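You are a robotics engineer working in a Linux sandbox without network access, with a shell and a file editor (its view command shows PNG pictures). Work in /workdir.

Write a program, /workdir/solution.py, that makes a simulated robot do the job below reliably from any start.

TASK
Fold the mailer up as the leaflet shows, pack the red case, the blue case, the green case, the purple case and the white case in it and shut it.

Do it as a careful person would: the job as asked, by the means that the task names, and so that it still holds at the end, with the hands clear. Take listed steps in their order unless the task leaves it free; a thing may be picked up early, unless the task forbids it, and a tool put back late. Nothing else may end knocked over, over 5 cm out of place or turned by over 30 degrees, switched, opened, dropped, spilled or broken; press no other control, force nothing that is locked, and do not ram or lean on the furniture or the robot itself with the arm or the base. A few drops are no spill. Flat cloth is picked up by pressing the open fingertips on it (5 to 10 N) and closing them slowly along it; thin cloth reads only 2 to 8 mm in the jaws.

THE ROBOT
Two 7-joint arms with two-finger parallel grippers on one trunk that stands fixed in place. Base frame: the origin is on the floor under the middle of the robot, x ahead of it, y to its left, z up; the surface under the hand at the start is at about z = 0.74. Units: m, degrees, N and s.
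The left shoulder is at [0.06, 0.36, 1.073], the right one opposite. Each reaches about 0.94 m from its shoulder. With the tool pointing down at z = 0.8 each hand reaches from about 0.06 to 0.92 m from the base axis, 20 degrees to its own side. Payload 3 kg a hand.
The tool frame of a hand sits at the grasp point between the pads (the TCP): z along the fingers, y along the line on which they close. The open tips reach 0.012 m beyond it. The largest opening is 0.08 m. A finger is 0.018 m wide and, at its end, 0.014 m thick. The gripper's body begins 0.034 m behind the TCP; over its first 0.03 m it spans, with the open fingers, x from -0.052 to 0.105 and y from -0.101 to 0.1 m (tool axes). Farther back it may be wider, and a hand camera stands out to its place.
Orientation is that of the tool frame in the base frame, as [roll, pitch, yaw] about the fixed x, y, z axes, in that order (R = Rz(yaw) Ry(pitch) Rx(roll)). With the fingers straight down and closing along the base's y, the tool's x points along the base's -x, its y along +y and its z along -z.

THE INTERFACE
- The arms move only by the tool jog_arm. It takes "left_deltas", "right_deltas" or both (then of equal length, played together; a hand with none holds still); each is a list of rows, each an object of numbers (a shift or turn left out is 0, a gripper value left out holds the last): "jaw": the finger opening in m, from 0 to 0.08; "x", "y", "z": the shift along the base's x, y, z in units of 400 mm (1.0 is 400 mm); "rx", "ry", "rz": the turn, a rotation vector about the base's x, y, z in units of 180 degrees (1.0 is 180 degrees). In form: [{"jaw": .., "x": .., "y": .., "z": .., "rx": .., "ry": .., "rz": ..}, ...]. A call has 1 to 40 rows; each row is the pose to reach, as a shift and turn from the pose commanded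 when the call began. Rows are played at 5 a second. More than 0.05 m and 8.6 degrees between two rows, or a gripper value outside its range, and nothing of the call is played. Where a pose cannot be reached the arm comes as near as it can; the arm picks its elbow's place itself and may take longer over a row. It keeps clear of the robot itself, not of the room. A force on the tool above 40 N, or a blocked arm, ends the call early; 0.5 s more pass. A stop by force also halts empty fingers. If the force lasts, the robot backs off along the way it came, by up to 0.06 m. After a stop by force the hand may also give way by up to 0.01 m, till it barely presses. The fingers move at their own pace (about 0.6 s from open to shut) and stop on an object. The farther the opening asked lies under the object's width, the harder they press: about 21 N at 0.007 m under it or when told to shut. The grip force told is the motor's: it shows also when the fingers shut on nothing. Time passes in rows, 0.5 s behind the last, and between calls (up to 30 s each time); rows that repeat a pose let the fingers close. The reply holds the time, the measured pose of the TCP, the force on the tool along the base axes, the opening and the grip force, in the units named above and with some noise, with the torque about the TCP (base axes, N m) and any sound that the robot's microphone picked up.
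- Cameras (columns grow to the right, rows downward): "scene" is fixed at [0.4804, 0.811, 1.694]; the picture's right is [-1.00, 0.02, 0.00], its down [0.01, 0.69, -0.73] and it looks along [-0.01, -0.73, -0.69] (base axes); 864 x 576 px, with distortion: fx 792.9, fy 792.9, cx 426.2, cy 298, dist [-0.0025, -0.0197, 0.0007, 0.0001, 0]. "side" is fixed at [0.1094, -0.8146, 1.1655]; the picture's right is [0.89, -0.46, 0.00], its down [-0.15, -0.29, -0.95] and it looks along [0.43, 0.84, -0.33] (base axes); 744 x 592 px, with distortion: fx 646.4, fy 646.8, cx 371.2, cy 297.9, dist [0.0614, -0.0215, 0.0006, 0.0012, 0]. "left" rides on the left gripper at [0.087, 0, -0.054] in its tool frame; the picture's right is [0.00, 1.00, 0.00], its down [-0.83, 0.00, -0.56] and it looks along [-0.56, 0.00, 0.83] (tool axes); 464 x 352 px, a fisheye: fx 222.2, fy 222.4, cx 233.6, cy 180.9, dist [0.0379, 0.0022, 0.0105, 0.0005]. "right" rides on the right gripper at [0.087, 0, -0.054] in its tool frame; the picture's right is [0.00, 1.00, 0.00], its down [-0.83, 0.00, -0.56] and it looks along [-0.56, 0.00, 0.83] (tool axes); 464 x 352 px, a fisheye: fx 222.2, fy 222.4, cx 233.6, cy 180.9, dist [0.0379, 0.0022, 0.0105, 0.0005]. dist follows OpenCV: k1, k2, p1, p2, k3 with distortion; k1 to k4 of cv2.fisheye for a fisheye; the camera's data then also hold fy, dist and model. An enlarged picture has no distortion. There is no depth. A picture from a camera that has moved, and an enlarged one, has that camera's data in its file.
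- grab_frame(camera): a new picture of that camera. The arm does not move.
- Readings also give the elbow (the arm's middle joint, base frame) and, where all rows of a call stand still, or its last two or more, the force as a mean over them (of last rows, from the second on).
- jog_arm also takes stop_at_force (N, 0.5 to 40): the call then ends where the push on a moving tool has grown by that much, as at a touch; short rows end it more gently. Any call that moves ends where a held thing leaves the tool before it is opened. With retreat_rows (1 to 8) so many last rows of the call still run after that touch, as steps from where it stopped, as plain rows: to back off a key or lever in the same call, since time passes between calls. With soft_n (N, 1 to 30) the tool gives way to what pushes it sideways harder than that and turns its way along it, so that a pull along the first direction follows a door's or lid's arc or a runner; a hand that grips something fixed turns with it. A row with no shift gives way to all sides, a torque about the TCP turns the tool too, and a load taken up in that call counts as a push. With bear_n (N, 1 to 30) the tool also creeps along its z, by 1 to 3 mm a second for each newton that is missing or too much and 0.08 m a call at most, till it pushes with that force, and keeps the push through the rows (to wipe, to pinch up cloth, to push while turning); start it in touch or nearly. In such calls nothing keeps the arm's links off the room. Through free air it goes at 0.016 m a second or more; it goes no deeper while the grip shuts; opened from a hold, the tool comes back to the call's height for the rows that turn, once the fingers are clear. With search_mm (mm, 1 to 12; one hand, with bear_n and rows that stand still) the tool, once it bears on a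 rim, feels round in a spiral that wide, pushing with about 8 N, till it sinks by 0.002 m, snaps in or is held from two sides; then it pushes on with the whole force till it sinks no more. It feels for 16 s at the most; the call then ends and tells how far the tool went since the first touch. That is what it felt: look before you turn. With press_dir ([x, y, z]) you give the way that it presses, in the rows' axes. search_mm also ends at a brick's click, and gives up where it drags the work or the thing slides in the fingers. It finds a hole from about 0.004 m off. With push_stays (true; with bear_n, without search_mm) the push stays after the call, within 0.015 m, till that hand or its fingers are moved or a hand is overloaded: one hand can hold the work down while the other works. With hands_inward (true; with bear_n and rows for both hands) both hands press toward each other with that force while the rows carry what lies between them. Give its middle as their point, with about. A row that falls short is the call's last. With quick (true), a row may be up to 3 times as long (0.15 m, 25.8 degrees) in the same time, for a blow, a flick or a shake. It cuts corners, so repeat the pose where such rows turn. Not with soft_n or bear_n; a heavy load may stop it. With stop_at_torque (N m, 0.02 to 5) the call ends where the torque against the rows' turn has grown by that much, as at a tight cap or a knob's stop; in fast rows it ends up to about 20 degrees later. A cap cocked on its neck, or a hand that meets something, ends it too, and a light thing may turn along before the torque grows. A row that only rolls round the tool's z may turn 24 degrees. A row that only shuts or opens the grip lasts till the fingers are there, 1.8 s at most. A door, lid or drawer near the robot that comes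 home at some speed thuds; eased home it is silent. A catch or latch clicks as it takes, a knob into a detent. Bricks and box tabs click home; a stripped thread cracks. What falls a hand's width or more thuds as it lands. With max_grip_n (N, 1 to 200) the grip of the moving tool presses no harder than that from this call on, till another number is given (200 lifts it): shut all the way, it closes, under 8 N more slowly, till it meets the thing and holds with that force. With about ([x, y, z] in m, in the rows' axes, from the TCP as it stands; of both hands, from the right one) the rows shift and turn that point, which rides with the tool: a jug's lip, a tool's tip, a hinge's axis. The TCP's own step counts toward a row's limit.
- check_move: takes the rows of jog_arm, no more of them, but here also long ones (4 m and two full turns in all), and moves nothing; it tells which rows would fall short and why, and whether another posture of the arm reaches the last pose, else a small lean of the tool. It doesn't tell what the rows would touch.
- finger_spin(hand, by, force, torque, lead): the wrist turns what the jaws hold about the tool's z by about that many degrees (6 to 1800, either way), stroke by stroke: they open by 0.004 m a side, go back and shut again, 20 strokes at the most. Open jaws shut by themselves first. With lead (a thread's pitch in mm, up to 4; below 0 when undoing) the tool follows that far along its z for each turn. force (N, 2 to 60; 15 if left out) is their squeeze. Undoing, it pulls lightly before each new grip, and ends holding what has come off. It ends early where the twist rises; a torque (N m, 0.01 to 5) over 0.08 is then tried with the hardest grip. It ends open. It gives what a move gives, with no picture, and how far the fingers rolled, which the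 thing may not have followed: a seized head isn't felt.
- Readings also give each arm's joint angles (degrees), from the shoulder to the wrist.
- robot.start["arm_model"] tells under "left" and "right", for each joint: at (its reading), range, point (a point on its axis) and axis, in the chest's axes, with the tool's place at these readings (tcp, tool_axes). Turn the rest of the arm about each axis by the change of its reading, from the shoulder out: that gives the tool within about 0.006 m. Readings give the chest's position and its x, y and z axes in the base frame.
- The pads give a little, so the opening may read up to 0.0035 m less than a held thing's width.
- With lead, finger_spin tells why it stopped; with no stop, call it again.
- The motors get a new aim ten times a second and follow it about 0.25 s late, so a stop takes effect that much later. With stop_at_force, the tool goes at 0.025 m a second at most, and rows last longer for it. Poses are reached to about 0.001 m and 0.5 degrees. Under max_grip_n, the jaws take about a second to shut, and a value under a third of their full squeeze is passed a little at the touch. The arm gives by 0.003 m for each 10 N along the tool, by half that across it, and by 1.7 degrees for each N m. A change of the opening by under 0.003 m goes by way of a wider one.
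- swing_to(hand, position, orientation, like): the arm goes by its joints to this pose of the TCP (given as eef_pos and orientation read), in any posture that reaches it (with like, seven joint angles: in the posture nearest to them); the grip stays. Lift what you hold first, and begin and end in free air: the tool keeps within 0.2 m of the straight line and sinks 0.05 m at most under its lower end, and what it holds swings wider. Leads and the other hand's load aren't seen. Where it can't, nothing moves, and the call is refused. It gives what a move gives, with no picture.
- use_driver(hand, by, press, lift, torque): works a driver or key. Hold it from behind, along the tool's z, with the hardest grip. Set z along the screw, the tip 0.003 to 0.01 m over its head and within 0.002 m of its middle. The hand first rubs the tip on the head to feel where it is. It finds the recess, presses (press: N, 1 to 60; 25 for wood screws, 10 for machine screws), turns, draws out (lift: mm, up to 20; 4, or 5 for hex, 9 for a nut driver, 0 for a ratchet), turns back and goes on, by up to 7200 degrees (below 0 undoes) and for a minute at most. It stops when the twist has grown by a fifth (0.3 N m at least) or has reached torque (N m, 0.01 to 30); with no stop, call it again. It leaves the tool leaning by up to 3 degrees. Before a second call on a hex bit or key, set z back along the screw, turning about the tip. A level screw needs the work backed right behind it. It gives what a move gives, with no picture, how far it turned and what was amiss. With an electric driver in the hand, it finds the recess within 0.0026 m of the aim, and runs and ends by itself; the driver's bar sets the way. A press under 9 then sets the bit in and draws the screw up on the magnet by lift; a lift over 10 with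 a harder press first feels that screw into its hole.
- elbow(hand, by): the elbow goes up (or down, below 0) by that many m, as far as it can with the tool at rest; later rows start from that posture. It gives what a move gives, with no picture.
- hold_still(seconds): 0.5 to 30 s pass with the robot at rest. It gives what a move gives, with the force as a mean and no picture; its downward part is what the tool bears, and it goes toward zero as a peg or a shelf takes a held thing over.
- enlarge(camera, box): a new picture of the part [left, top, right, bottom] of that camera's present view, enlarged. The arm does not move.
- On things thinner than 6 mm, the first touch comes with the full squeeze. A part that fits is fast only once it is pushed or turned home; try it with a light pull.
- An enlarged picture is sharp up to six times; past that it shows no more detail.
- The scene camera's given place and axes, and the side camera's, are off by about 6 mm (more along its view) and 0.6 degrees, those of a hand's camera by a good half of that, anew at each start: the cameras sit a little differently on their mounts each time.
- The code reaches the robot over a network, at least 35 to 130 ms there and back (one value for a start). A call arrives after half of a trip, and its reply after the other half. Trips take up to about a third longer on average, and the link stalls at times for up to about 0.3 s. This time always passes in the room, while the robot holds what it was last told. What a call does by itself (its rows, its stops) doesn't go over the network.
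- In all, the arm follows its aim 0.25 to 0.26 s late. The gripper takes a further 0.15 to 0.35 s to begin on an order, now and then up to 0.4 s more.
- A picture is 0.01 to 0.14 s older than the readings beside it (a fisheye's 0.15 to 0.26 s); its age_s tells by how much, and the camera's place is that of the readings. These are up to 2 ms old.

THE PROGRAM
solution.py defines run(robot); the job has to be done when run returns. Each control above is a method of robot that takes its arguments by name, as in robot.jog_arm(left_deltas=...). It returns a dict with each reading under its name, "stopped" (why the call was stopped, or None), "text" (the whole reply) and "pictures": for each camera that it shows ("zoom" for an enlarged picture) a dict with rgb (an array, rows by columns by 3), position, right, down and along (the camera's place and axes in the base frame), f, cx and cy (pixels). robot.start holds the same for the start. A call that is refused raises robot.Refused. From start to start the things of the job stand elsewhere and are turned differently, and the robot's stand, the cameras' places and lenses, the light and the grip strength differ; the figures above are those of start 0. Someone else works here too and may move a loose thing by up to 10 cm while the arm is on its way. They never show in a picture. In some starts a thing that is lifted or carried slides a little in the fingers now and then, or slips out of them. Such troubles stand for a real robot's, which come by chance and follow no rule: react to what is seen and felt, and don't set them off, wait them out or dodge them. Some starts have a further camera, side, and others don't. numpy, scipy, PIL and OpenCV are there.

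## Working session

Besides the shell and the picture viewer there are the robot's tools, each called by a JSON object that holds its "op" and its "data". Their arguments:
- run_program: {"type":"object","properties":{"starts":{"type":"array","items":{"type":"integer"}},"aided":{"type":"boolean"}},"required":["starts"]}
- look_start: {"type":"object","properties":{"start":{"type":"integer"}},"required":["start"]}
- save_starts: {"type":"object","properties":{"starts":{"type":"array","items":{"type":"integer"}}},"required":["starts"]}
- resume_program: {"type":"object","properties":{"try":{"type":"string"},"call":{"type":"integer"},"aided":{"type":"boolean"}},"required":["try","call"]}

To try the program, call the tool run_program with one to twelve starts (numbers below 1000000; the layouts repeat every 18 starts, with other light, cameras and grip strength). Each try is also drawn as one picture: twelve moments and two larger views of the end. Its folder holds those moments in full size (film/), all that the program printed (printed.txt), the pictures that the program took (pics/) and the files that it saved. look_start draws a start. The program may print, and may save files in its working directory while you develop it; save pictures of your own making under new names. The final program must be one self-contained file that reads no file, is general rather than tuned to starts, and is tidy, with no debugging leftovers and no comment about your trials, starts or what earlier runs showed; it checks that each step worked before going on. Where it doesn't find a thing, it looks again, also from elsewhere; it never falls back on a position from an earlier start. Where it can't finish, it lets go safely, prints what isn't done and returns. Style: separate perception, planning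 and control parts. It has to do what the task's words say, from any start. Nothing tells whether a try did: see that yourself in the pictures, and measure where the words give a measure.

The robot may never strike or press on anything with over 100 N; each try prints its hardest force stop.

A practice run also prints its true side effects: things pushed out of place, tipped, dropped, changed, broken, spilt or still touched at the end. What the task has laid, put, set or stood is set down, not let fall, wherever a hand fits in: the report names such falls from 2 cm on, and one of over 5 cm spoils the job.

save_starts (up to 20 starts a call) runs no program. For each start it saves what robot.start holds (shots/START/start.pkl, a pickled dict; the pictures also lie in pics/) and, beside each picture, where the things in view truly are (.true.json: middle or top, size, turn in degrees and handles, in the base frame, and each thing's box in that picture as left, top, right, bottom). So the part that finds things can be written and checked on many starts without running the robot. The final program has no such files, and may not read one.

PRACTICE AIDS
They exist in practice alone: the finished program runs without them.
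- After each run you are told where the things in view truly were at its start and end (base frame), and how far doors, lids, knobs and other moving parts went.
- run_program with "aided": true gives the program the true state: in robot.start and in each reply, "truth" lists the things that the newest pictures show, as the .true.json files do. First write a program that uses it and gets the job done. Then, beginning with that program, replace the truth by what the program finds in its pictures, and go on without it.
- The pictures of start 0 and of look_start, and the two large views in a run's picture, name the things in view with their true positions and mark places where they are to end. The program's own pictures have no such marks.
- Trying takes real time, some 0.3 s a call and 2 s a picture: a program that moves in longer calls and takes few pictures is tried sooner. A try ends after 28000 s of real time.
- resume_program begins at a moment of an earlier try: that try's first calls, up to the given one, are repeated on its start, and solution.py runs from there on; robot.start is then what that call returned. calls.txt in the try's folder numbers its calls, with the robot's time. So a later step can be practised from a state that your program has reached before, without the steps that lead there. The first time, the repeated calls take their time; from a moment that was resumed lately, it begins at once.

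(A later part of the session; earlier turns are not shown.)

```bash
cd /workdir && ./lg 077
```

```text
== 077_start24
  mailer [ 594.2   82.7 -105.4] edge [446.7   3.9   0.5] station [531.7   4.6 -89.5] lead -1
  PRINT Looking again: the finger slipped over the edge of the card
  PRINT Looking again: stopped in row 8 (right hand): the held thing left the tool; the commanded pose is now the measured one
#### END 405 923 s
  TRUE clicks 2 fw=89 wt=83 iw=96 bw=86 l=96 f=83 s+=91 fe+=90 be+=89 w+=92 s-=92 fe-=90 be-=89 w-=92 | r[47. 29. 16.] b[-46.  25.  16.] g[-45. -20.  16.] p[ 47. -17.  16.] w[-1.  5. 16.]
== 077_start26
  mailer [559.6   3.6 -93. ] edge [398.2   3.5   0.5] station [483.   34.2 -89.5] lead -1
#### END 376 878 s
  TRUE clicks 2 fw=89 wt=80 iw=99 bw=86 l=96 f=83 s+=90 fe+=90 be+=89 w+=93 s-=92 fe-=90 be-=89 w-=94 | r[-48.  26.  16.] b[46. 26. 16.] g[-47. -19.  16.] p[ 47. -17.  16.] w[-1.  4. 16.]
== 077_start27
  mailer [ 542.2  -13.1 -101.9] edge [395.   0.   0.] station [480. -15. -90.] lead 1
  PRINT Looking again: something was in the way of the fingers
  PRINT Looking again: something was in the way of the fingers
  PRINT Looking again: something was in the way of the fingers
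  PRINT Looking again: something was in the way of the fingers
  PRINT Looking again: something was in the way of the fingers
  PRINT Looking again: something was in the way of the fingers
#### FAILED it did not work in 6 tries
  PRINT FAILED it did not work in 6 tries
  TRUE clicks 0 fw=0 wt=-0 iw=-0 bw=0 l=0 s+=80 fe+=-38 be+=-38 w+=0 s-=92 fe-=-34 be-=-34 w-=0 | r[-203.  157.   13.] b[-225.  -22.   13.] g[-163.  266.   13.] p[188. -46.  13.] w[197. 235.  13.]
== 077_start29
  mailer [523.   75.3 -80.8] edge [353.   0.   0.] station [438.  50. -90.] lead -1
#### END 358 856 s
  TRUE clicks 2 fw=89 wt=80 iw=98 bw=86 l=96 f=83 s+=92 fe+=90 be+=89 w+=93 s-=91 fe-=90 be-=89 w-=94 | r[-45.  28.  16.] b[-46. -18.  16.] g[49. 27. 16.] p[ 47. -16.  16.] w[ 0.  6. 16.]
== 077_start30
  mailer [580.4 127.8 -81.7] edge [401.   0.   0.] station [486. 105. -90.] lead -1
  PRINT Looking again: something was in the way of the fingers
  PRINT Looking again: something was in the way of the fingers
  PRINT Looking again: something was in the way of the fingers
  PRINT Looking again: something was in the way of the fingers
  PRINT Looking again: something was in the way of the fingers
  PRINT Looking again: something was in the way of the fingers
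#### FAILED it did not work in 6 tries
  PRINT FAILED it did not work in 6 tries
  TRUE clicks 0 fw=0 wt=-0 iw=-0 bw=0 l=-0 s+=92 fe+=85 be+=90 w+=0 s-=81 fe-=-37 be-=-40 w-=0 | r[-253.  224.   13.] b[-190.  310.   13.] g[-203.   13.   13.] p[219. 155.  13.] w[179. 259.  13.]
== 077_start32
  mailer [521.4 -88.1 -92.2] edge [350.   0.   0.] station [435. -95. -90.] lead 1
149 367s travel<travel |l y86.3 F23 |r 71,-159.8,172.2 F0,0,0 j27.7/0 |  right hand OOR: row 8 (row 8: joint 2, 4 at its end (1 is at the shoulder); short by 0.019 m and 1.0 degrees)
  PRINT Looking again: a pose was out of reach
163 396s travel<travel |l y85.4 F22 |r 79,-158.7,176.7 F0,1,0 j30.7/0 |  right hand OOR: row 6 (row 6: joint 2, 4 at its end (1 is at the shoulder); short by 0.027 m and 3.0 degrees)
  PRINT Looking again: a pose was out of reach
177 425s travel<travel |l y85.5 F24 |r 76,-159.0,174.0 F-0,-1,0 j30.2/0 |  right hand OOR: row 6 (row 6: joint 2, 4 at its end (1 is at the shoulder); short by 0.023 m and 2.0 degrees)
  PRINT Looking again: a pose was out of reach
191 454s travel<travel |l y85.9 F23 |r 84,-156.5,177.4 F0,0,0 j35.0/0 |  right hand OOR: row 6 (row 6: joint 2, 4 at its end (1 is at the shoulder); short by 0.031 m and 3.0 degrees)
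  PRINT Looking again: a pose was out of reach
#### FAILED it did not work in 4 tries
  PRINT FAILED it did not work in 4 tries
  TRUE clicks 0 fw=0 wt=0 iw=-0 bw=0 l=-0 f=0 s+=92 fe+=88 be+=97 w+=0 s-=92 fe-=87 be-=90 w-=0 | r[-196.  185.   13.] b[-161.  293.   13.] g[-204.   23.   13.] p[196. 205.  13.] w[245.  41.  13.]
== 077_start33
  mailer [ 478.9  108.2 -107.7] edge [350.   0.   0.] station [424.  55. -90.] lead -1
  PRINT Looking again: the finger slipped over the edge of the card
179 427s travel<views |l -64,-28.7,83.1 F1,-0,-0 j80.0/0 |r 169,60.4,237.5 F-0,0,-1 j79.8/0 |  left hand OOR: row 2 (row 2: joint 5, 6 at its end (1 is at the shoulder); short by 0.014 m and 1.0 degre
183 434s travel<travel |l -63,-32.0,91.9 F-1,0,0 j80.0/0 |r 171,58.7,265.1 F-0,-1,-0 j79.8/0 |  left hand OOR: row 1 (row 1: joint 5, 6 at its end (1 is at the shoulder); short by 0.021 m and 1.0 degr
  PRINT Looking again: a pose was out of reach
184 435s travel<views |l -63,-32.6,100.0 F0,0,-1 j80.0/0 |r 171,58.8,265.5 F0,-0,2 j79.8/0 |  left hand OOR: row 1 (row 1: joint 5, 6 at its end (1 is at the shoulder); short by 0.031 m and 1.0 degree
187 437s travel<travel |l -63,-34.0,104.7 F-0,-1,-0 j80.0/0 |r 171,58.0,265.4 F-1,0,0 j79.8/0 |  left hand OOR: row 1 (row 1: joint 5, 6 at its end (1 is at the shoulder); short by 0.03 m and 0.0 degr
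  PRINT Looking again: a pose was out of reach
188 438s travel<views |l -64,-35.5,113.8 F0,-1,0 j80.0/0 |r 171,57.8,265.5 F-0,-1,-1 j79.8/0 |  left hand OOR: row 1 (row 1: joint 5, 6 at its end (1 is at the shoulder); short by 0.023 m and 1.0 degr
191 441s travel<travel |l -65,-36.6,120.4 F0,-0,0 j80.0/0 |r 171,57.4,265.5 F-0,0,-0 j79.8/0 |  left hand OOR: row 1 (row 1: joint 5, 6 at its end (1 is at the shoulder); short by 0.021 m and 1.0 degr
  PRINT Looking again: a pose was out of reach
192 442s travel<views |l -65,-37.5,124.4 F0,-1,-0 j80.0/0 |r 171,57.6,265.3 F0,1,0 j79.8/0 |  left hand OOR: row 1 (row 1: joint 5, 6 at its end (1 is at the shoulder); short by 0.021 m and 0.0 degree
195 444s travel<travel |l -66,-37.8,128.4 F-0,-1,0 j80.0/0 |r 171,57.4,265.5 F0,0,1 j79.8/0 |  left hand OOR: row 1 (row 1: joint 5, 6 at its end (1 is at the shoulder); short by 0.018 m and 0.0 degre
  PRINT Looking again: a pose was out of reach
196 445s travel<views |l -67,-38.8,132.8 F0,-0,0 j80.0/0 |r 171,57.3,265.6 F-0,-1,0 j79.8/0 |  left hand OOR: row 1 (row 1: joint 5, 6 at its end (1 is at the shoulder); short by 0.017 m and 0.0 degre
199 448s travel<travel |l -66,-38.9,136.3 F-0,-0,1 j80.0/0 |r 171,57.3,265.5 F-0,0,-0 j79.8/0 |  left hand OOR: row 1 (row 1: joint 5, 6 at its end (1 is at the shoulder); short by 0.035 m and 0.0 deg
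  PRINT Looking again: a pose was out of reach
200 449s travel<views |l -67,-39.7,140.7 F-1,1,-0 j80.0/0 |r 171,57.2,265.6 F0,0,-0 j79.8/0 |  left hand OOR: row 1 (row 1: joint 5, 6 at its end (1 is at the shoulder); short by 0.03 m and 0.0 degree
203 451s travel<travel |l -68,-41.0,148.0 F-1,-1,0 j80.0/0 |  left hand OOR: row 1 (row 1: joint 5, 6 at its end (1 is at the shoulder); short by 0.02 m and 1.0 degrees)
  PRINT Looking again: a pose was out of reach
204 452s travel<views |l -68,-41.6,151.2 F0,1,1 j80.0/0 |r 172,57.2,265.5 F0,0,-0 j79.8/0 |  left hand OOR: row 1 (row 1: joint 5, 6 at its end (1 is at the shoulder); short by 0.019 m and 0.0 degrees
#### FAILED it did not work in 6 tries
  PRINT FAILED it did not work in 6 tries
  TRUE clicks 2 fw=89 wt=80 iw=98 bw=0 l=-0 f=-0 s+=92 fe+=90 be+=88 w+=0 s-=91 fe-=90 be-=92 w-=0 | r[-163.  256.   13.] b[-210.  180.   13.] g[-230.  288.   13.] p[226. 312.  13.] w[211. 232.  13.]
== 077_start34
#### FAILED the white case was not found
  PRINT FAILED the white case was not found
  TRUE clicks 0 fw=-0 wt=-0 iw=-0 bw=-0 l=-0 f=0 s+=0 fe+=0 be+=0 w+=0 s-=0 fe-=0 be-=0 w-=0 | r[-196.  -26.   13.] b[-171.  -94.   13.] g[-240.  157.   13.] p[186. 216.  13.] w[134. 307.  13.]
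```

```bash
cd /workdir && ls && wc -l src/* && cat mk && cat lg
```

```text
dev
lg
log.txt
mk
pics
runs
shots
show
solution.py
src
src_073
start0
v
x
  157 src/a_geom.py
  414 src/b_see.py
  387 src/c_plan.py
  535 src/d_ctrl.py
  345 src/e_job.py
 1838 total
#!/usr/bin/env python3
"""mk final | mk dev [last] | mk dev last run first [extra.py]"""
import sys,glob,pickle,zlib,base64
src=''.join(open(f).read() for f in sorted(glob.glob('/workdir/src/[a-e]_*.py')))
a=sys.argv[1:]; extra=''.join(open(x).read() for x in a if x.endswith('.py')); a=[x for x in a if not x.endswith('.py')]
if a[0]=='dev':
    last=int(a[1]) if len(a)>1 else 8; first=0; st=None
    if len(a)>2:
        d=glob.glob('/workdir/runs/'+a[2]+'*')[0]; first=int(a[3]); S=pickle.load(open(d+'/states.pkl','rb'))[first]
        st=base64.b64encode(zlib.compress(pickle.dumps(S))).decode(); print('resume',d,'call',S['n'])
    src+=open('/workdir/dev/debug.py').read()+f'FIRST,LAST,STATE={first},{last},{st!r}\n'+extra
compile(src,'solution.py','exec'); open('/workdir/solution.py','w').write(src)
#!/bin/bash
# lg run [stage-regex] : log of stages; lg run : summary
for d in /workdir/runs/$1*; do echo "== $(basename $d)"
if [ -z "$2" ]; then grep -E '^#### (FAILED|END|CRASH)|PRINT|  mailer|TRUE|passed its|blocked|leant|out of reach|OOR|heard: .*thud|^ *File|Error' $d/log.txt | cut -c1-200
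else awk -v p="^#### ($2) " '/^####/{on=($0~p)} on' $d/log.txt | grep -vE "${3:-travel|lift:}" | sed -E "s/stopped in row ([0-9]+) .*held thing left.*/LEFT\1/" | cut -c1-170; fi; done
```

```bash
cd /workdir && cat src/a_geom.py src/b_see.py | head -c 29000
```

```text
"""Folds a card mailer, packs five cases in it and shuts it.

Units are mm, degrees and N. The table frame is the robot's base frame lifted to the table top. The mailer frame has its
origin under the middle of the mailer's floor, x along its length and y toward its lid.
"""
import itertools
import re
from contextlib import suppress
from dataclasses import dataclass, field, replace
from functools import partial

import cv2
import numpy as np
from scipy import ndimage
from scipy.spatial.transform import Rotation

# ======================================================================================================================
# Geometry
# ======================================================================================================================

TABLE_Z = 740.0
UP = np.array([0.0, 0.0, 1.0])
AXES = {'x': (1, 0, 0), 'y': (0, 1, 0), 'z': (0, 0, 1)}


def vec(*values):
    return np.array(values, float)


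def rot(axis, angle):
    """Rotation matrix about a named or given unit axis."""
    x, y, z = AXES[axis] if isinstance(axis, str) else axis
    cross = np.array([[0, -z, y], [z, 0, -x], [-y, x, 0]], float)
    angle = np.radians(angle)
    return np.eye(3) + np.sin(angle) * cross + (1 - np.cos(angle)) * cross @ cross


def heading(angle):
    """Unit vector in a plane."""
    return vec(np.cos(np.radians(angle)), np.sin(np.radians(angle)))


def bearing(v):
    return np.degrees(np.arctan2(v[1], v[0]))


def wrap(angle, period=360.0):
    return (angle + period / 2) % period - period / 2


def rectangle(x0, x1, y0, y1):
    return np.array([(x0, y0), (x1, y0), (x1, y1), (x0, y1)], float)


def mirrored(half):
    """A polygon that is symmetric in x, from one of its halves."""
    return np.array(half + [(-x, y) for x, y in half[::-1]], float)


def placed(points, pose):
    """Points of a plane moved to the pose (x, y, yaw)."""
    return np.asarray(points, float) @ rot('z', pose[2])[:2, :2].T + pose[:2]


def at_height(points, z):
    points = np.asarray(points, float)
    return np.concatenate([points, np.full(points.shape[:-1] + (1,), float(z))], -1)


# ======================================================================================================================
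# What is known of the things
# ======================================================================================================================

CARD = 2.8              # thickness of the card
CASE_WIDTH, CASE_HEIGHT = 37.0, 26.0
CASES = ('red', 'blue', 'green', 'purple', 'white')


@dataclass
class Panel:
    """A stiff piece of the blank, drawn flat. It folds up about its hinge; `out` points from the hinge into the panel."""
    parent: str
    hinge: tuple
    out: tuple
    outline: np.ndarray

    def rim(self, spacing=5.0):
        """Points along the outline, and the outline's direction at each."""
        points, directions = [], []
        for a, b in zip(self.outline, np.roll(self.outline, -1, 0)):
            length = np.linalg.norm(b - a)
            count = max(1, round(length / spacing))
            points += [a + (b - a) * (k + 0.5) / count for k in range(count)]
            directions += [(b - a) / length] * count
        return np.array(points), np.array(directions)


def blank_panels():
    panels = {
        'floor': Panel('', (0, 0), (0, 1), rectangle(-96.5, 96.5, -56.5, 56.5)),
        'front wall': Panel('floor', (0, -56.5), (0, -1), rectangle(-98.5, 98.5, -93.3, -56.5)),
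        'wall top': Panel('front wall', (0, -93.3), (0, -1), rectangle(-94.5, 94.5, -100.5, -93.3)),
        'inner wall': Panel('wall top', (0, -100.5), (0, -1),
                            mirrored([(94.5, -100.5), (92, -135.5), (70, -135.5), (70, -138.5), (36, -138.5), (36, -135.5)])),
        'back wall': Panel('floor', (0, 56.5), (0, 1), rectangle(-96.5, 96.5, 56.5, 94)),
        'lid': Panel('back wall', (0, 94), (0, 1), rectangle(-93.5, 93.5, 94, 197.3)),
        'flap': Panel('lid', (0, 197.3), (0, 1), mirrored([(88, 197.3), (76.5, 225.3)])),
    }
    front_ear = [(100, -53.5), (132.4, -53.5), (132.4, -81), (122.5, -100.7), (100, -100.7)]
    back_ear = [(100, 53.5), (132, 53.5), (132, 78), (122.5, 97.4), (100, 97.4)]
    wing = [(93.5, 100), (102.5, 104), (109, 111), (116, 121), (122, 132), (122, 179), (93.5, 190)]
    for s in (1, -1):
        flip = vec(s, 1)
        side = f'side{s:+}'
        panels[side] = Panel('floor', (96.5 * s, 0), (s, 0), rectangle(96.5, 134, -53.5, 53.5) * flip)
        panels[f'front ear{s:+}'] = Panel(side, (0, -53.5), (0, -1), front_ear * flip)
        panels[f'back ear{s:+}'] = Panel(side, (0, 53.5), (0, 1), back_ear * flip)
        panels[f'wing{s:+}'] = Panel('lid', (91.8 * s, 0), (s, 0), wing * flip)
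    return panels


PANELS = blank_panels()


@dataclass
class Mailer:
    """Where the mailer lies (x, y, yaw) and how far its panels are folded."""
    pose: np.ndarray
    folds: dict = field(default_factory=dict)

    def moved(self, pose=None, folds=None):
        return Mailer(self.pose if pose is None else np.array(pose, float), {**self.folds, **(folds or {})})

    def local(self, place):
        """A place on the table in the mailer frame."""
        return (place[:2] - self.pose[:2]) @ rot('z', self.pose[2])[:2, :2]

    def holds(self, place):
        return (abs(self.local(place)) < (96.5, 56.5)).all()

    def frames(self):
        """For each panel, the turn and shift that take its flat drawing into the table frame."""
        frames = {'': (rot('z', self.pose[2]), vec(self.pose[0], self.pose[1], 0))}
        for name, panel in PANELS.items():
            turn, shift = frames[panel.parent]
            if self.folds.get(name):
                fold = rot((panel.out[1], -panel.out[0], 0), self.folds[name])
                pivot = vec(*panel.hinge, CARD / 2)
                turn, shift = turn @ fold, shift + turn @ (pivot - fold @ pivot)
            frames[name] = turn, shift
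        return frames

    def faces(self):
        """For each panel, the corners of its lower and upper face in the table frame."""
        frames = self.frames()
        return {name: [at_height(panel.outline, z) @ frames[name][0].T + frames[name][1] for z in (0, CARD)]
                for name, panel in PANELS.items()}


# ======================================================================================================================
# Perception
# ======================================================================================================================

def sample(image, pixels, border=0.0):
    """Values of an image at the given (column, row) places."""
    pixels = np.asarray(pixels, np.float32)
    grid = pixels.reshape(-1, pixels.shape[-2], 2)
    values = cv2.remap(image, grid, None, cv2.INTER_LINEAR, borderMode=cv2.BORDER_CONSTANT, borderValue=(border,) * 3)
    return values.reshape(pixels.shape[:-1] + image.shape[2:])


class View:
    """One picture of a hand camera, with the camera's place in the table frame."""

    def __init__(self, hand, picture, opening, mount, grey=None):
        self.hand, self.picture, self.mount = hand, picture, mount
        self.place = np.array(picture['position']) * 1000 - TABLE_Z * UP
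        self.axes = np.array([picture[key] for key in ('right', 'down', 'along')]).T
        self.rgb = picture['rgb'].astype(np.float32)
        self.clear = self._clear_of_hand(opening)
        self.balance(self._commonest_grey() if grey is None else grey)

    def balance(self, grey):
        """Takes the camera's colour cast out; `grey` is the table's colour."""
        self.grey = grey
        self.colour = self.rgb / grey.astype(np.float32)
        red, green, blue = np.moveaxis(self.colour, -1, 0)
        self.light = (red + green + blue) / 3
        self.brown = (red - blue) / (self.light + 20)
        self.shade = np.log(cv2.GaussianBlur(self.light, (0, 0), 0.7) + 10)
        self.card = (self.brown > 0.2) & (green > blue) & (green > 0.6 * red) & (red > green)

    def _commonest_grey(self):
        rgb = cv2.blur(self.rgb, (3, 3))[self.clear]
        tint = np.log(rgb[:, [0, 2]] + 1) - np.log(rgb[:, [1]] + 1)
        pale = (rgb.min(1) > 60) & (rgb.max(1) < 250) & (abs(tint[:, 0] - tint[:, 1]) < 0.25) & (abs(tint).max(1) < 0.2)
        red, blue = np.exp(np.median(tint[pale], 0)) if pale.any() else (1, 1)
        return vec(red, 1, blue)

    def _pixels(self, local):
        """Fisheye projection of points in the camera's axes."""
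        picture = self.picture
        radius = np.hypot(local[..., 0], local[..., 1]) + 1e-9
        angle = np.arctan2(radius, local[..., 2])
        scale = angle * np.polyval([*picture['dist'][::-1], 1], np.minimum(angle, 1.5) ** 2) / radius
        return local[..., :2] * scale[..., None] * (picture['f'], picture['fy']) + (picture['cx'], picture['cy'])

    def project(self, points, mount=None):
        """Pixels of points in the table frame. The mount is the camera's shift and turn from its given place."""
        mount = self.mount if mount is None else mount
        turn = Rotation.from_rotvec(mount[3:], degrees=True).as_matrix()
        return self._pixels(((points - self.place) @ self.axes - mount[:3]) @ turn)

    def _clear_of_hand(self, opening):
        """Pixels that show the room rather than the lens's rim, the fingers or the gripper's body."""
        rows, columns = np.indices(self.rgb.shape[:2])
        right, down = (columns - self.picture['cx']) / self.picture['f'], (rows - self.picture['cy']) / self.picture['f']
        clear = ((np.hypot(right, down) < 1.02) & (down < 0.66 - 0.24 * right ** 2)).astype(np.uint8)
        to_camera = np.array([(0, 1, 0), (-0.827, 0, -0.563), (-0.563, 0, 0.827)]).T
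        share = np.linspace(0, 1, 12)[:, None, None, None]
        for s in (1, -1):
            for section in [(-2, 14), (17, 14), (-2, -10), (19, -10)], [(-2, -8), (20, -4), (0, -36), (42, -36)]:
                corners = np.array([(x, s * (opening / 2 + y), z) for x in (-12, 12) for y, z in section])
                points = (corners[:, None] * share + corners[None] * (1 - share)).reshape(-1, 3)
                pixels = self._pixels((points - (87, 0, -54)) @ to_camera)
                cv2.fillConvexPoly(clear, cv2.convexHull(pixels.astype(np.int32)), 0)
        return ndimage.binary_erosion(clear, iterations=3)

    def shows(self, pixels):
        return sample(self.clear.astype(np.float32), pixels) > 0.99

    def silhouette(self, mailer, zoom=2):
        """Mask of the mailer as this camera would see it, `zoom` times finer than the picture."""
        mask = np.zeros(np.multiply(self.clear.shape, zoom), np.uint8)
        share = np.linspace(0, 1, 8, endpoint=False)[None, :, None]
        for lower, upper in mailer.faces().values():
            rings = [(face[:, None] * (1 - share) + np.roll(face, -1, 0)[:, None] * share).reshape(-1, 3) for face in (lower, upper)]
            lower, upper = np.round(((self.project(np.array(rings)) + 0.5) * zoom - 0.5) * 8).astype(np.int32)
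            strips = np.stack([lower, np.roll(lower, -1, 0), np.roll(upper, -1, 0), upper], 1)
            for polygons in [lower], [upper], strips[::2], strips[1::2]:
                cv2.fillPoly(mask, list(polygons), 1, shift=3)
        return mask


class Grid:
    """A top view of a part of the table: rows go along x, columns along y."""

    def __init__(self, low, high, cell):
        self.low, self.cell = np.array(low, float), cell
        self.shape = tuple(np.ceil((np.array(high) - self.low) / cell).astype(int))
        self.points = np.moveaxis(np.mgrid[:self.shape[0], :self.shape[1]], 0, -1) * cell + self.low

    def mask(self, polygons):
        mask = np.zeros(self.shape, np.uint8)
        for polygon in polygons:
            cv2.fillPoly(mask, [np.round((polygon[:, :2] - self.low)[:, ::-1] / self.cell * 8).astype(np.int32)], 1, shift=3)
        return mask.astype(bool)

    def value(self, image, points):
        return ndimage.map_coordinates(image, np.moveaxis((points - self.low) / self.cell, -1, 0), order=1, mode='nearest')


def search_mailer(views, guess, turns):
    """Rough search of the whole table for the card's shape, trying the guess turned by each of `turns`."""
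    grid = Grid((150, -600), (1100, 600), 4.0)
    seen = []
    for view in views:
        pixels = view.project(at_height(grid.points, CARD))
        seen.append((view, pixels, (sample(view.card.astype(np.float32), pixels) - 0.5) * view.shows(pixels)))
    best = -np.inf, guess
    for turn in turns:
        trial = guess.moved(guess.pose + (0, 0, turn))
        score = 0
        for view, pixels, evidence in seen:
            if trial.folds:
                shape = sample(view.silhouette(trial, 1), pixels).astype(np.float32)
            else:
                shape = grid.mask([faces[0] for faces in trial.faces().values()]).astype(np.float32)
            template = 2 * shape - cv2.dilate(shape, np.ones((13, 13)))
            score = score + np.fft.irfft2(np.fft.rfft2(evidence) * np.conj(np.fft.rfft2(template)), grid.shape)
        peak = np.unravel_index(np.argmax(score), grid.shape)
        if score[peak] > best[0]:
            shift = wrap(np.array(peak), np.array(grid.shape)) * grid.cell
            best = score[peak], trial.moved(trial.pose + (*shift, 0))
    return best[1]


class Rims:
    """Points along the edges of both faces of all panels."""

    def __init__(self):
        self.parts = {}
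        for name, panel in PANELS.items():
            points, directions = panel.rim()
            self.parts[name] = np.concatenate([[at_height(points + step * directions, z) for step in (0, 1)] for z in (0, CARD)], 1)
        self.owner = np.concatenate([[name] * part.shape[1] for name, part in self.parts.items()])

    def of(self, mailer):
        """The points in the table frame, and as many again 1 mm farther along their edges."""
        frames = mailer.frames()
        return np.concatenate([part @ frames[name][0].T + frames[name][1] for name, part in self.parts.items()], 1)


RIMS = Rims()


def match_edges(view, mailer, reach):
    """Pairs the points on the mailer's expected outline with the card's edge in the picture, up to `reach` pixels off.

    Returns the points' numbers, the outline's normals, the edge's pixels, and how many points should have shown."""
    pixels, ahead = view.project(RIMS.of(mailer))
    along = (ahead - pixels) / (np.linalg.norm(ahead - pixels, axis=1, keepdims=True) + 1e-9)
    normals = along[:, ::-1] * (1, -1)
    mask = view.silhouette(mailer)

    def covered(offsets):
        return sample(mask, (pixels[:, None] + normals[:, None] * np.array(offsets)[:, None] + 0.5) * 2 - 0.5) > 0

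    normals[covered([1.0])[:, 0]] *= -1
    inner, outer = covered([-0.8, -2.5]), covered([0.9, 2, 3.5, 5])
    offsets = np.arange(-reach - 2, reach + 2.1, 0.5)
    lines = pixels[:, None] + normals[:, None] * offsets[:, None]
    usable = np.flatnonzero(inner.all(1) & ~outer.any(1) & view.shows(lines[:, abs(offsets) < 4]).all(1))
    if not len(usable):
        return usable, normals[usable], pixels[usable], 0
    lines, normals = lines[usable], normals[usable]
    brown = sum(sample(view.brown, lines + along[usable, None] * k) for k in (-1, 0, 1)) / 3
    drop = -ndimage.gaussian_filter1d(brown, 1.5, axis=1, order=1)
    inside, outside = np.roll(brown, 4, 1), np.roll(brown, -4, 1)
    good = (inside > 0.2) & (inside < 0.95) & (abs(outside) < 0.2) & (abs(offsets) <= reach) & view.shows(lines)
    merit = np.where(good, drop * (1 - 0.5 * (offsets / reach) ** 2), 0)
    rows, peak = np.arange(len(usable)), np.clip(merit.argmax(1), 1, len(offsets) - 2)
    before, top, after = (drop[rows, peak + k] for k in (-1, 0, 1))
    fine = np.clip((after - before) / (2 * np.maximum(2 * top - before - after, 1e-6)), -1, 1)
    edges = lines[rows, peak] + normals * fine[:, None] * 0.5
    found = merit[rows, peak] > 0.015
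    return usable[found], normals[found], edges[found], len(usable)


@dataclass
class Fit:
    mailer: Mailer
    mounts: dict
    matched: float          # share of the expected outline that was found in its place
    spread: np.ndarray      # standard deviations of x, y and yaw


def fit_mailer(views, guess, loose=None, calibrate=False, reaches=(12, 8, 5, 3, 3)):
    """Fits the mailer's outline to the pictures. `loose` tells for each uncertain fold how far off it may be.

    With `calibrate`, the cameras' mounts are fitted too."""
    loose = loose or {}
    hands = sorted({view.hand for view in views}) if calibrate else []
    mounts = {view.hand: view.mount for view in views}
    prior = np.concatenate([guess.pose, [guess.folds.get(name, 0) for name in loose], np.zeros(6 * len(hands)), [-0.3]])
    leeway = np.concatenate([[30, 30, 15], list(loose.values()), *[[3.5, 3.5, 4, 0.35, 0.35, 0.35]] * len(hands), [0.1]])

    def unpack(x):
        fitted = x[3 + len(loose):-1].reshape(-1, 6)
        return guess.moved(x[:3], dict(zip(loose, x[3:]))), {**mounts, **dict(zip(hands, fitted))}

    def misfit(x, matches):
        mailer, mount = unpack(x)
        points = RIMS.of(mailer)[0]
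        return np.concatenate([((view.project(points[index], mount[view.hand]) - edges) * normals).sum(1) + x[-1]
                               for view, (index, normals, edges, _) in zip(views, matches)])

    x = prior.copy()
    for reach in reaches:
        mailer, mount = unpack(x)
        for view in views:
            view.mount = mount[view.hand]
        matches = [match_edges(view, mailer, reach) for view in views]
        errors = misfit(x, matches)
        slopes = np.stack([(misfit(x + 0.01 * step, matches) - errors) / 0.01 for step in np.eye(len(x))], 1)
        step = np.zeros(len(x))
        for width in np.geomspace(reach, reach / 4, 5):
            weights = 0.3 / (1 + ((errors + slopes @ step) / width) ** 2) ** 2
            normal = slopes.T * weights @ slopes + np.diag(leeway ** -2.0)
            step = -np.linalg.solve(normal, slopes.T * weights @ errors + (x - prior) / leeway ** 2)
        x = x + step
    expected = sum(match[3] for match in matches)
    errors = misfit(x, matches)
    return Fit(*unpack(x), (abs(errors) < 1.5).sum() / max(expected, 30), np.sqrt(np.diag(np.linalg.inv(normal))[:3]))


def likeness(view, mailer):
    """How well the mailer's outline covers the card in a picture, and its raised rims lie on edges."""
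    points = RIMS.of(mailer)
    pixels, ahead = view.project(points[:, points[0, :, 2] > 8]) if points[0, :, 2].max() > 8 else view.project(points[:, :1])
    normals = (ahead - pixels)[:, ::-1] * (1, -1) / (np.linalg.norm(ahead - pixels, axis=1, keepdims=True) + 1e-9)
    across = sample(view.shade, pixels[:, None] + normals[:, None] * np.arange(-2, 3)[:, None])
    contrast = np.minimum(abs(across[:, 2:] - across[:, :-2]).max(1), 0.3)
    return ((view.card - 0.5) * view.clear * view.silhouette(mailer, 1)).sum() + 8 * (contrast - 0.13) @ view.shows(pixels)


OPEN_LIDS = [{'back wall': 50, 'lid': 38}, {'back wall': 26, 'lid': 2}]      # where a lid that is let go springs back to


def best_fold(views, mailer, name):
    """The mailer with a fold, and those that go with it, as the pictures show them best; in doubt it stays as it is."""
    if name == 'front wall':
        trials = [{name: wall, 'wall top': top, 'inner wall': inner} for wall in range(0, 91, 10)
                  for top, inner in ((0, 0), (25, 0), (50, 0), (70, 0), (55, 45), (82, 97))]
    elif name == 'lid':
        trials = [{'back wall': wall, name: lid} for wall in range(10, 91, 10) for lid in range(0, 91, 10)]
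    elif name in ('wall top', 'inner wall') or name == 'back wall' and mailer.folds.get('lid'):
        trials = []
    else:
        trials = [{name: angle} for angle in range(-44 if 'ear' in name else 0, 121, 4)]

    def score(folds):
        change = sum(abs(angle - mailer.folds.get(name, 0)) for name, angle in folds.items())
        return sum(likeness(view, mailer.moved(folds=folds)) for view in views) - 0.5 * change

    return mailer.moved(folds=max([{}, *trials], key=score))


def refit_mailer(views, guess, unsure, turn):
    """Fits a mailer that may have been shifted and turned by up to `turn`, and whose `unsure` folds may be at any angle."""
    loose = {**{name: 3 for name, angle in guess.folds.items() if angle}, **dict.fromkeys(unsure, 8)}
    shapes = [guess] + [guess.moved(folds=folds) for folds in OPEN_LIDS if 'lid' in unsure]
    fits = []
    for search, shape in itertools.product((False, True), shapes):
        fit = fit_mailer(views, search_mailer(views, shape, range(-turn, turn + 1, 6)) if search else shape, loose)
        if unsure:
            mailer = shape.moved(fit.mailer.pose)
            for name in unsure:
                mailer = best_fold(views, mailer, name)
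            fit = fit_mailer(views, mailer, loose, reaches=(6, 4, 3))
        fits.append(fit)
        if fit.matched > 0.8:
            break
    return max(fits, key=lambda fit: fit.matched)


@dataclass
class Case:
    name: str
    pose: np.ndarray        # x, y and the yaw of one of its sides
    merit: float = 0.0

    def outline(self):
        half = CASE_WIDTH / 2
        return placed(rectangle(-half, half, -half, half), self.pose)


def has_tint(colour, name):
    """Pixels of the named case's hue."""
    red, green, blue = np.moveaxis(colour + 4, -1, 0)
    if name == 'red':
        return (red > 1.7 * green) & (red > 1.5 * blue) & (blue > 0.75 * green)
    if name == 'blue':
        return (blue > 1.4 * green) & (blue > 1.45 * red) & (green > 0.85 * red)
    if name == 'green':
        return (green > 1.4 * red) & (green > 1.15 * blue)
    if name == 'purple':
        return (blue > 1.35 * green) & (red > 1.18 * green) & (blue > red)
    return (np.ptp(colour, axis=-1) < 0.22 * green) & (green > 45)


class TopView:
    """A picture redrawn from above at the height of the cases' tops."""

    def __init__(self, view, grid, top):
        pixels = view.project(at_height(grid.points, top))
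        self.grid, self.colour, self.shown = grid, sample(view.colour, pixels), view.shows(pixels)
        rays = at_height(grid.points, top) - view.place
        self.grain = (rays ** 2).sum(-1) / abs(rays[..., 2]) / view.picture['f']

    def ring_score(self, name):
        """How well each cell matches the gold ring in the middle of the named case's top."""
        red, green, blue = np.moveaxis(self.colour, -1, 0)
        gold = np.ascontiguousarray({'white': red - blue, 'green': red}.get(name, green))
        half, span = round(11 / self.grid.cell), round(28 / self.grid.cell) | 1
        radius = np.hypot(*np.mgrid[-half:half + 1, -half:half + 1]) * self.grid.cell
        blur = 0.5 + 0.8 * min(self.grain[self.shown].mean(), 1.8) if self.shown.any() else 1
        template = np.exp(-0.5 * ((radius - 5.6) / blur) ** 2).astype(np.float32)
        match = np.pad(cv2.matchTemplate(gold, template, cv2.TM_CCOEFF_NORMED), half)
        tinted = cv2.blur((has_tint(self.colour, name) & self.shown).astype(np.float32), (span, span))
        return np.clip(match, 0, 1) * np.clip(2.5 * tinted - 0.4, 0, 1) * self.shown

    def square(self, centre):
        """The yaw of a case's top round a centre, and how clearly its sides show (0 to 1)."""
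        yaws = np.arange(-45, 45)
        side = np.stack(np.meshgrid(np.arange(14, 22.1, 0.5), np.arange(-13, 14), indexing='ij'), -1)
        points = np.array([[placed(side, (*centre, yaw + quarter)) for quarter in (0, 90, 180, 270)] for yaw in yaws])
        profile = sample(np.log(self.colour + 10), (points - self.grid.low)[..., ::-1] / self.grid.cell).mean(3)
        steps = np.linalg.norm(profile[:, :, 3:] - profile[:, :, :-3], axis=-1).max(2)
        strength = ndimage.gaussian_filter1d(np.sqrt(steps).sum(1), 2, mode='wrap')
        return yaws[strength.argmax()], min(1.0, 4 * (1 - strength.min() / (strength.max() + 1e-9)))


def measure_case(view, name, place, top):
    """The case near a place in one picture, and the picture's grain there in mm."""
    above = TopView(view, Grid(place - 36, place + 36, 0.5), top)
    score = above.ring_score(name) * (np.linalg.norm(above.grid.points - place, axis=-1) < 10)
    centre = above.grid.points[np.unravel_index(score.argmax(), score.shape)] if score.any() else place
    yaw, clearness = above.square(centre)
    return Case(name, vec(*centre, yaw), score.max() * clearness), above.grain.mean()


def least_merit(name, grain):
    """Coarse pictures mislead more easily, and printed paper can pass for the white case."""
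    return np.interp(grain, (1, 1.5), (0.68, 0.79)) if name == 'white' else np.interp(grain, (2.5, 3.5), (0.55, 0.68))


def find_cases(views, names, centre, reach, top=CASE_HEIGHT):
    """Those of the named cases that show within reach of a place."""
    grid = Grid(centre - reach - 20, centre + reach + 20, 1.25)
    tops = [TopView(view, grid, top) for view in views]
    found = {}
    for name in names:
        votes = sum(ndimage.maximum_filter(above.ring_score(name), 3) ** 4 for above in tops)
        votes = ndimage.gaussian_filter(votes, 1)
        peaks = (votes == ndimage.maximum_filter(votes, 25)) & (votes > 0.03)
        best = 0.0
        for place in grid.points[peaks][np.argsort(-votes[peaks])[:3]]:
            sightings = [(case, grain) for case, grain in (measure_case(view, name, place, top) for view in views)
                         if case.merit > least_merit(name, grain)]
            trust = sum(case.merit ** 2 for case, _ in sightings)
            if trust > best:
                best, found[name] = trust, max(sightings, key=lambda pair: pair[0].merit ** 2 / pair[1])[0]
    return found


@dataclass
class Table:
    grid: Grid
    free: np.ndarray        # cells of bare table, or under the mailer or a case
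    edge: np.ndarray        # a point of the near edge, and the bearing from there into the table

    def depth(self, points):
        """How far points lie behind the near edge."""
        return (points - self.edge[:2]) @ heading(self.edge[2])


def map_table(views, mailer, cases):
    """Finds the bare table as the smooth grey region round the mailer, and its near edge."""
    grid = Grid((200, -600), (1100, 600), 3.0)
    blank = grid.mask([faces[0] for faces in mailer.faces().values()])
    away = ndimage.distance_transform_edt(~blank) * grid.cell
    seeds = (away > 9) & (away < 40) & (grid.points[..., 0] > mailer.pose[0])
    free = np.zeros(grid.shape, bool)
    for view in views:
        shade = np.log(cv2.GaussianBlur(view.colour, (0, 0), 0.8) + 10)
        slope = np.hypot(*np.gradient(shade.mean(2)))
        labels, count = ndimage.label(ndimage.binary_opening((slope < 0.035) & (np.ptp(shade, axis=2) < 0.17) & view.clear))
        pixels = view.project(at_height(grid.points, 0))
        regions = ndimage.map_coordinates(labels, np.moveaxis(pixels[..., ::-1], -1, 0), order=0)
        seeded = np.bincount(regions[seeds], minlength=count + 1) > 40
        free |= seeded[regions] & (regions > 0)

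    columns = np.flatnonzero(free.sum(0) > 5)
    if not len(columns):
        return None
    nearest = grid.points[free[:, columns].argmax(0), columns]

    def support(angle):
        depths = nearest @ heading(angle)
        votes = (abs(depths[:, None] - depths) < 4).sum(1) - (depths < depths[:, None] - 15).sum(1)
        return votes.max(), -abs(angle), depths[votes.argmax()], angle

    votes, _, depth, angle = max(support(angle) for angle in np.arange(-12, 12.1, 0.5))
    if votes < 30:
        return None
    table = Table(grid, free, vec(*heading(angle) * (depth - 6), angle))
    loose = blank | grid.mask([case.outline() for case in cases])
    free |= ndimage.distance_transform_edt(~loose) * grid.cell < 8
    table.free = ndimage.binary_closing(free, iterations=5) & (table.depth(grid.points) > 0)
    return table
```

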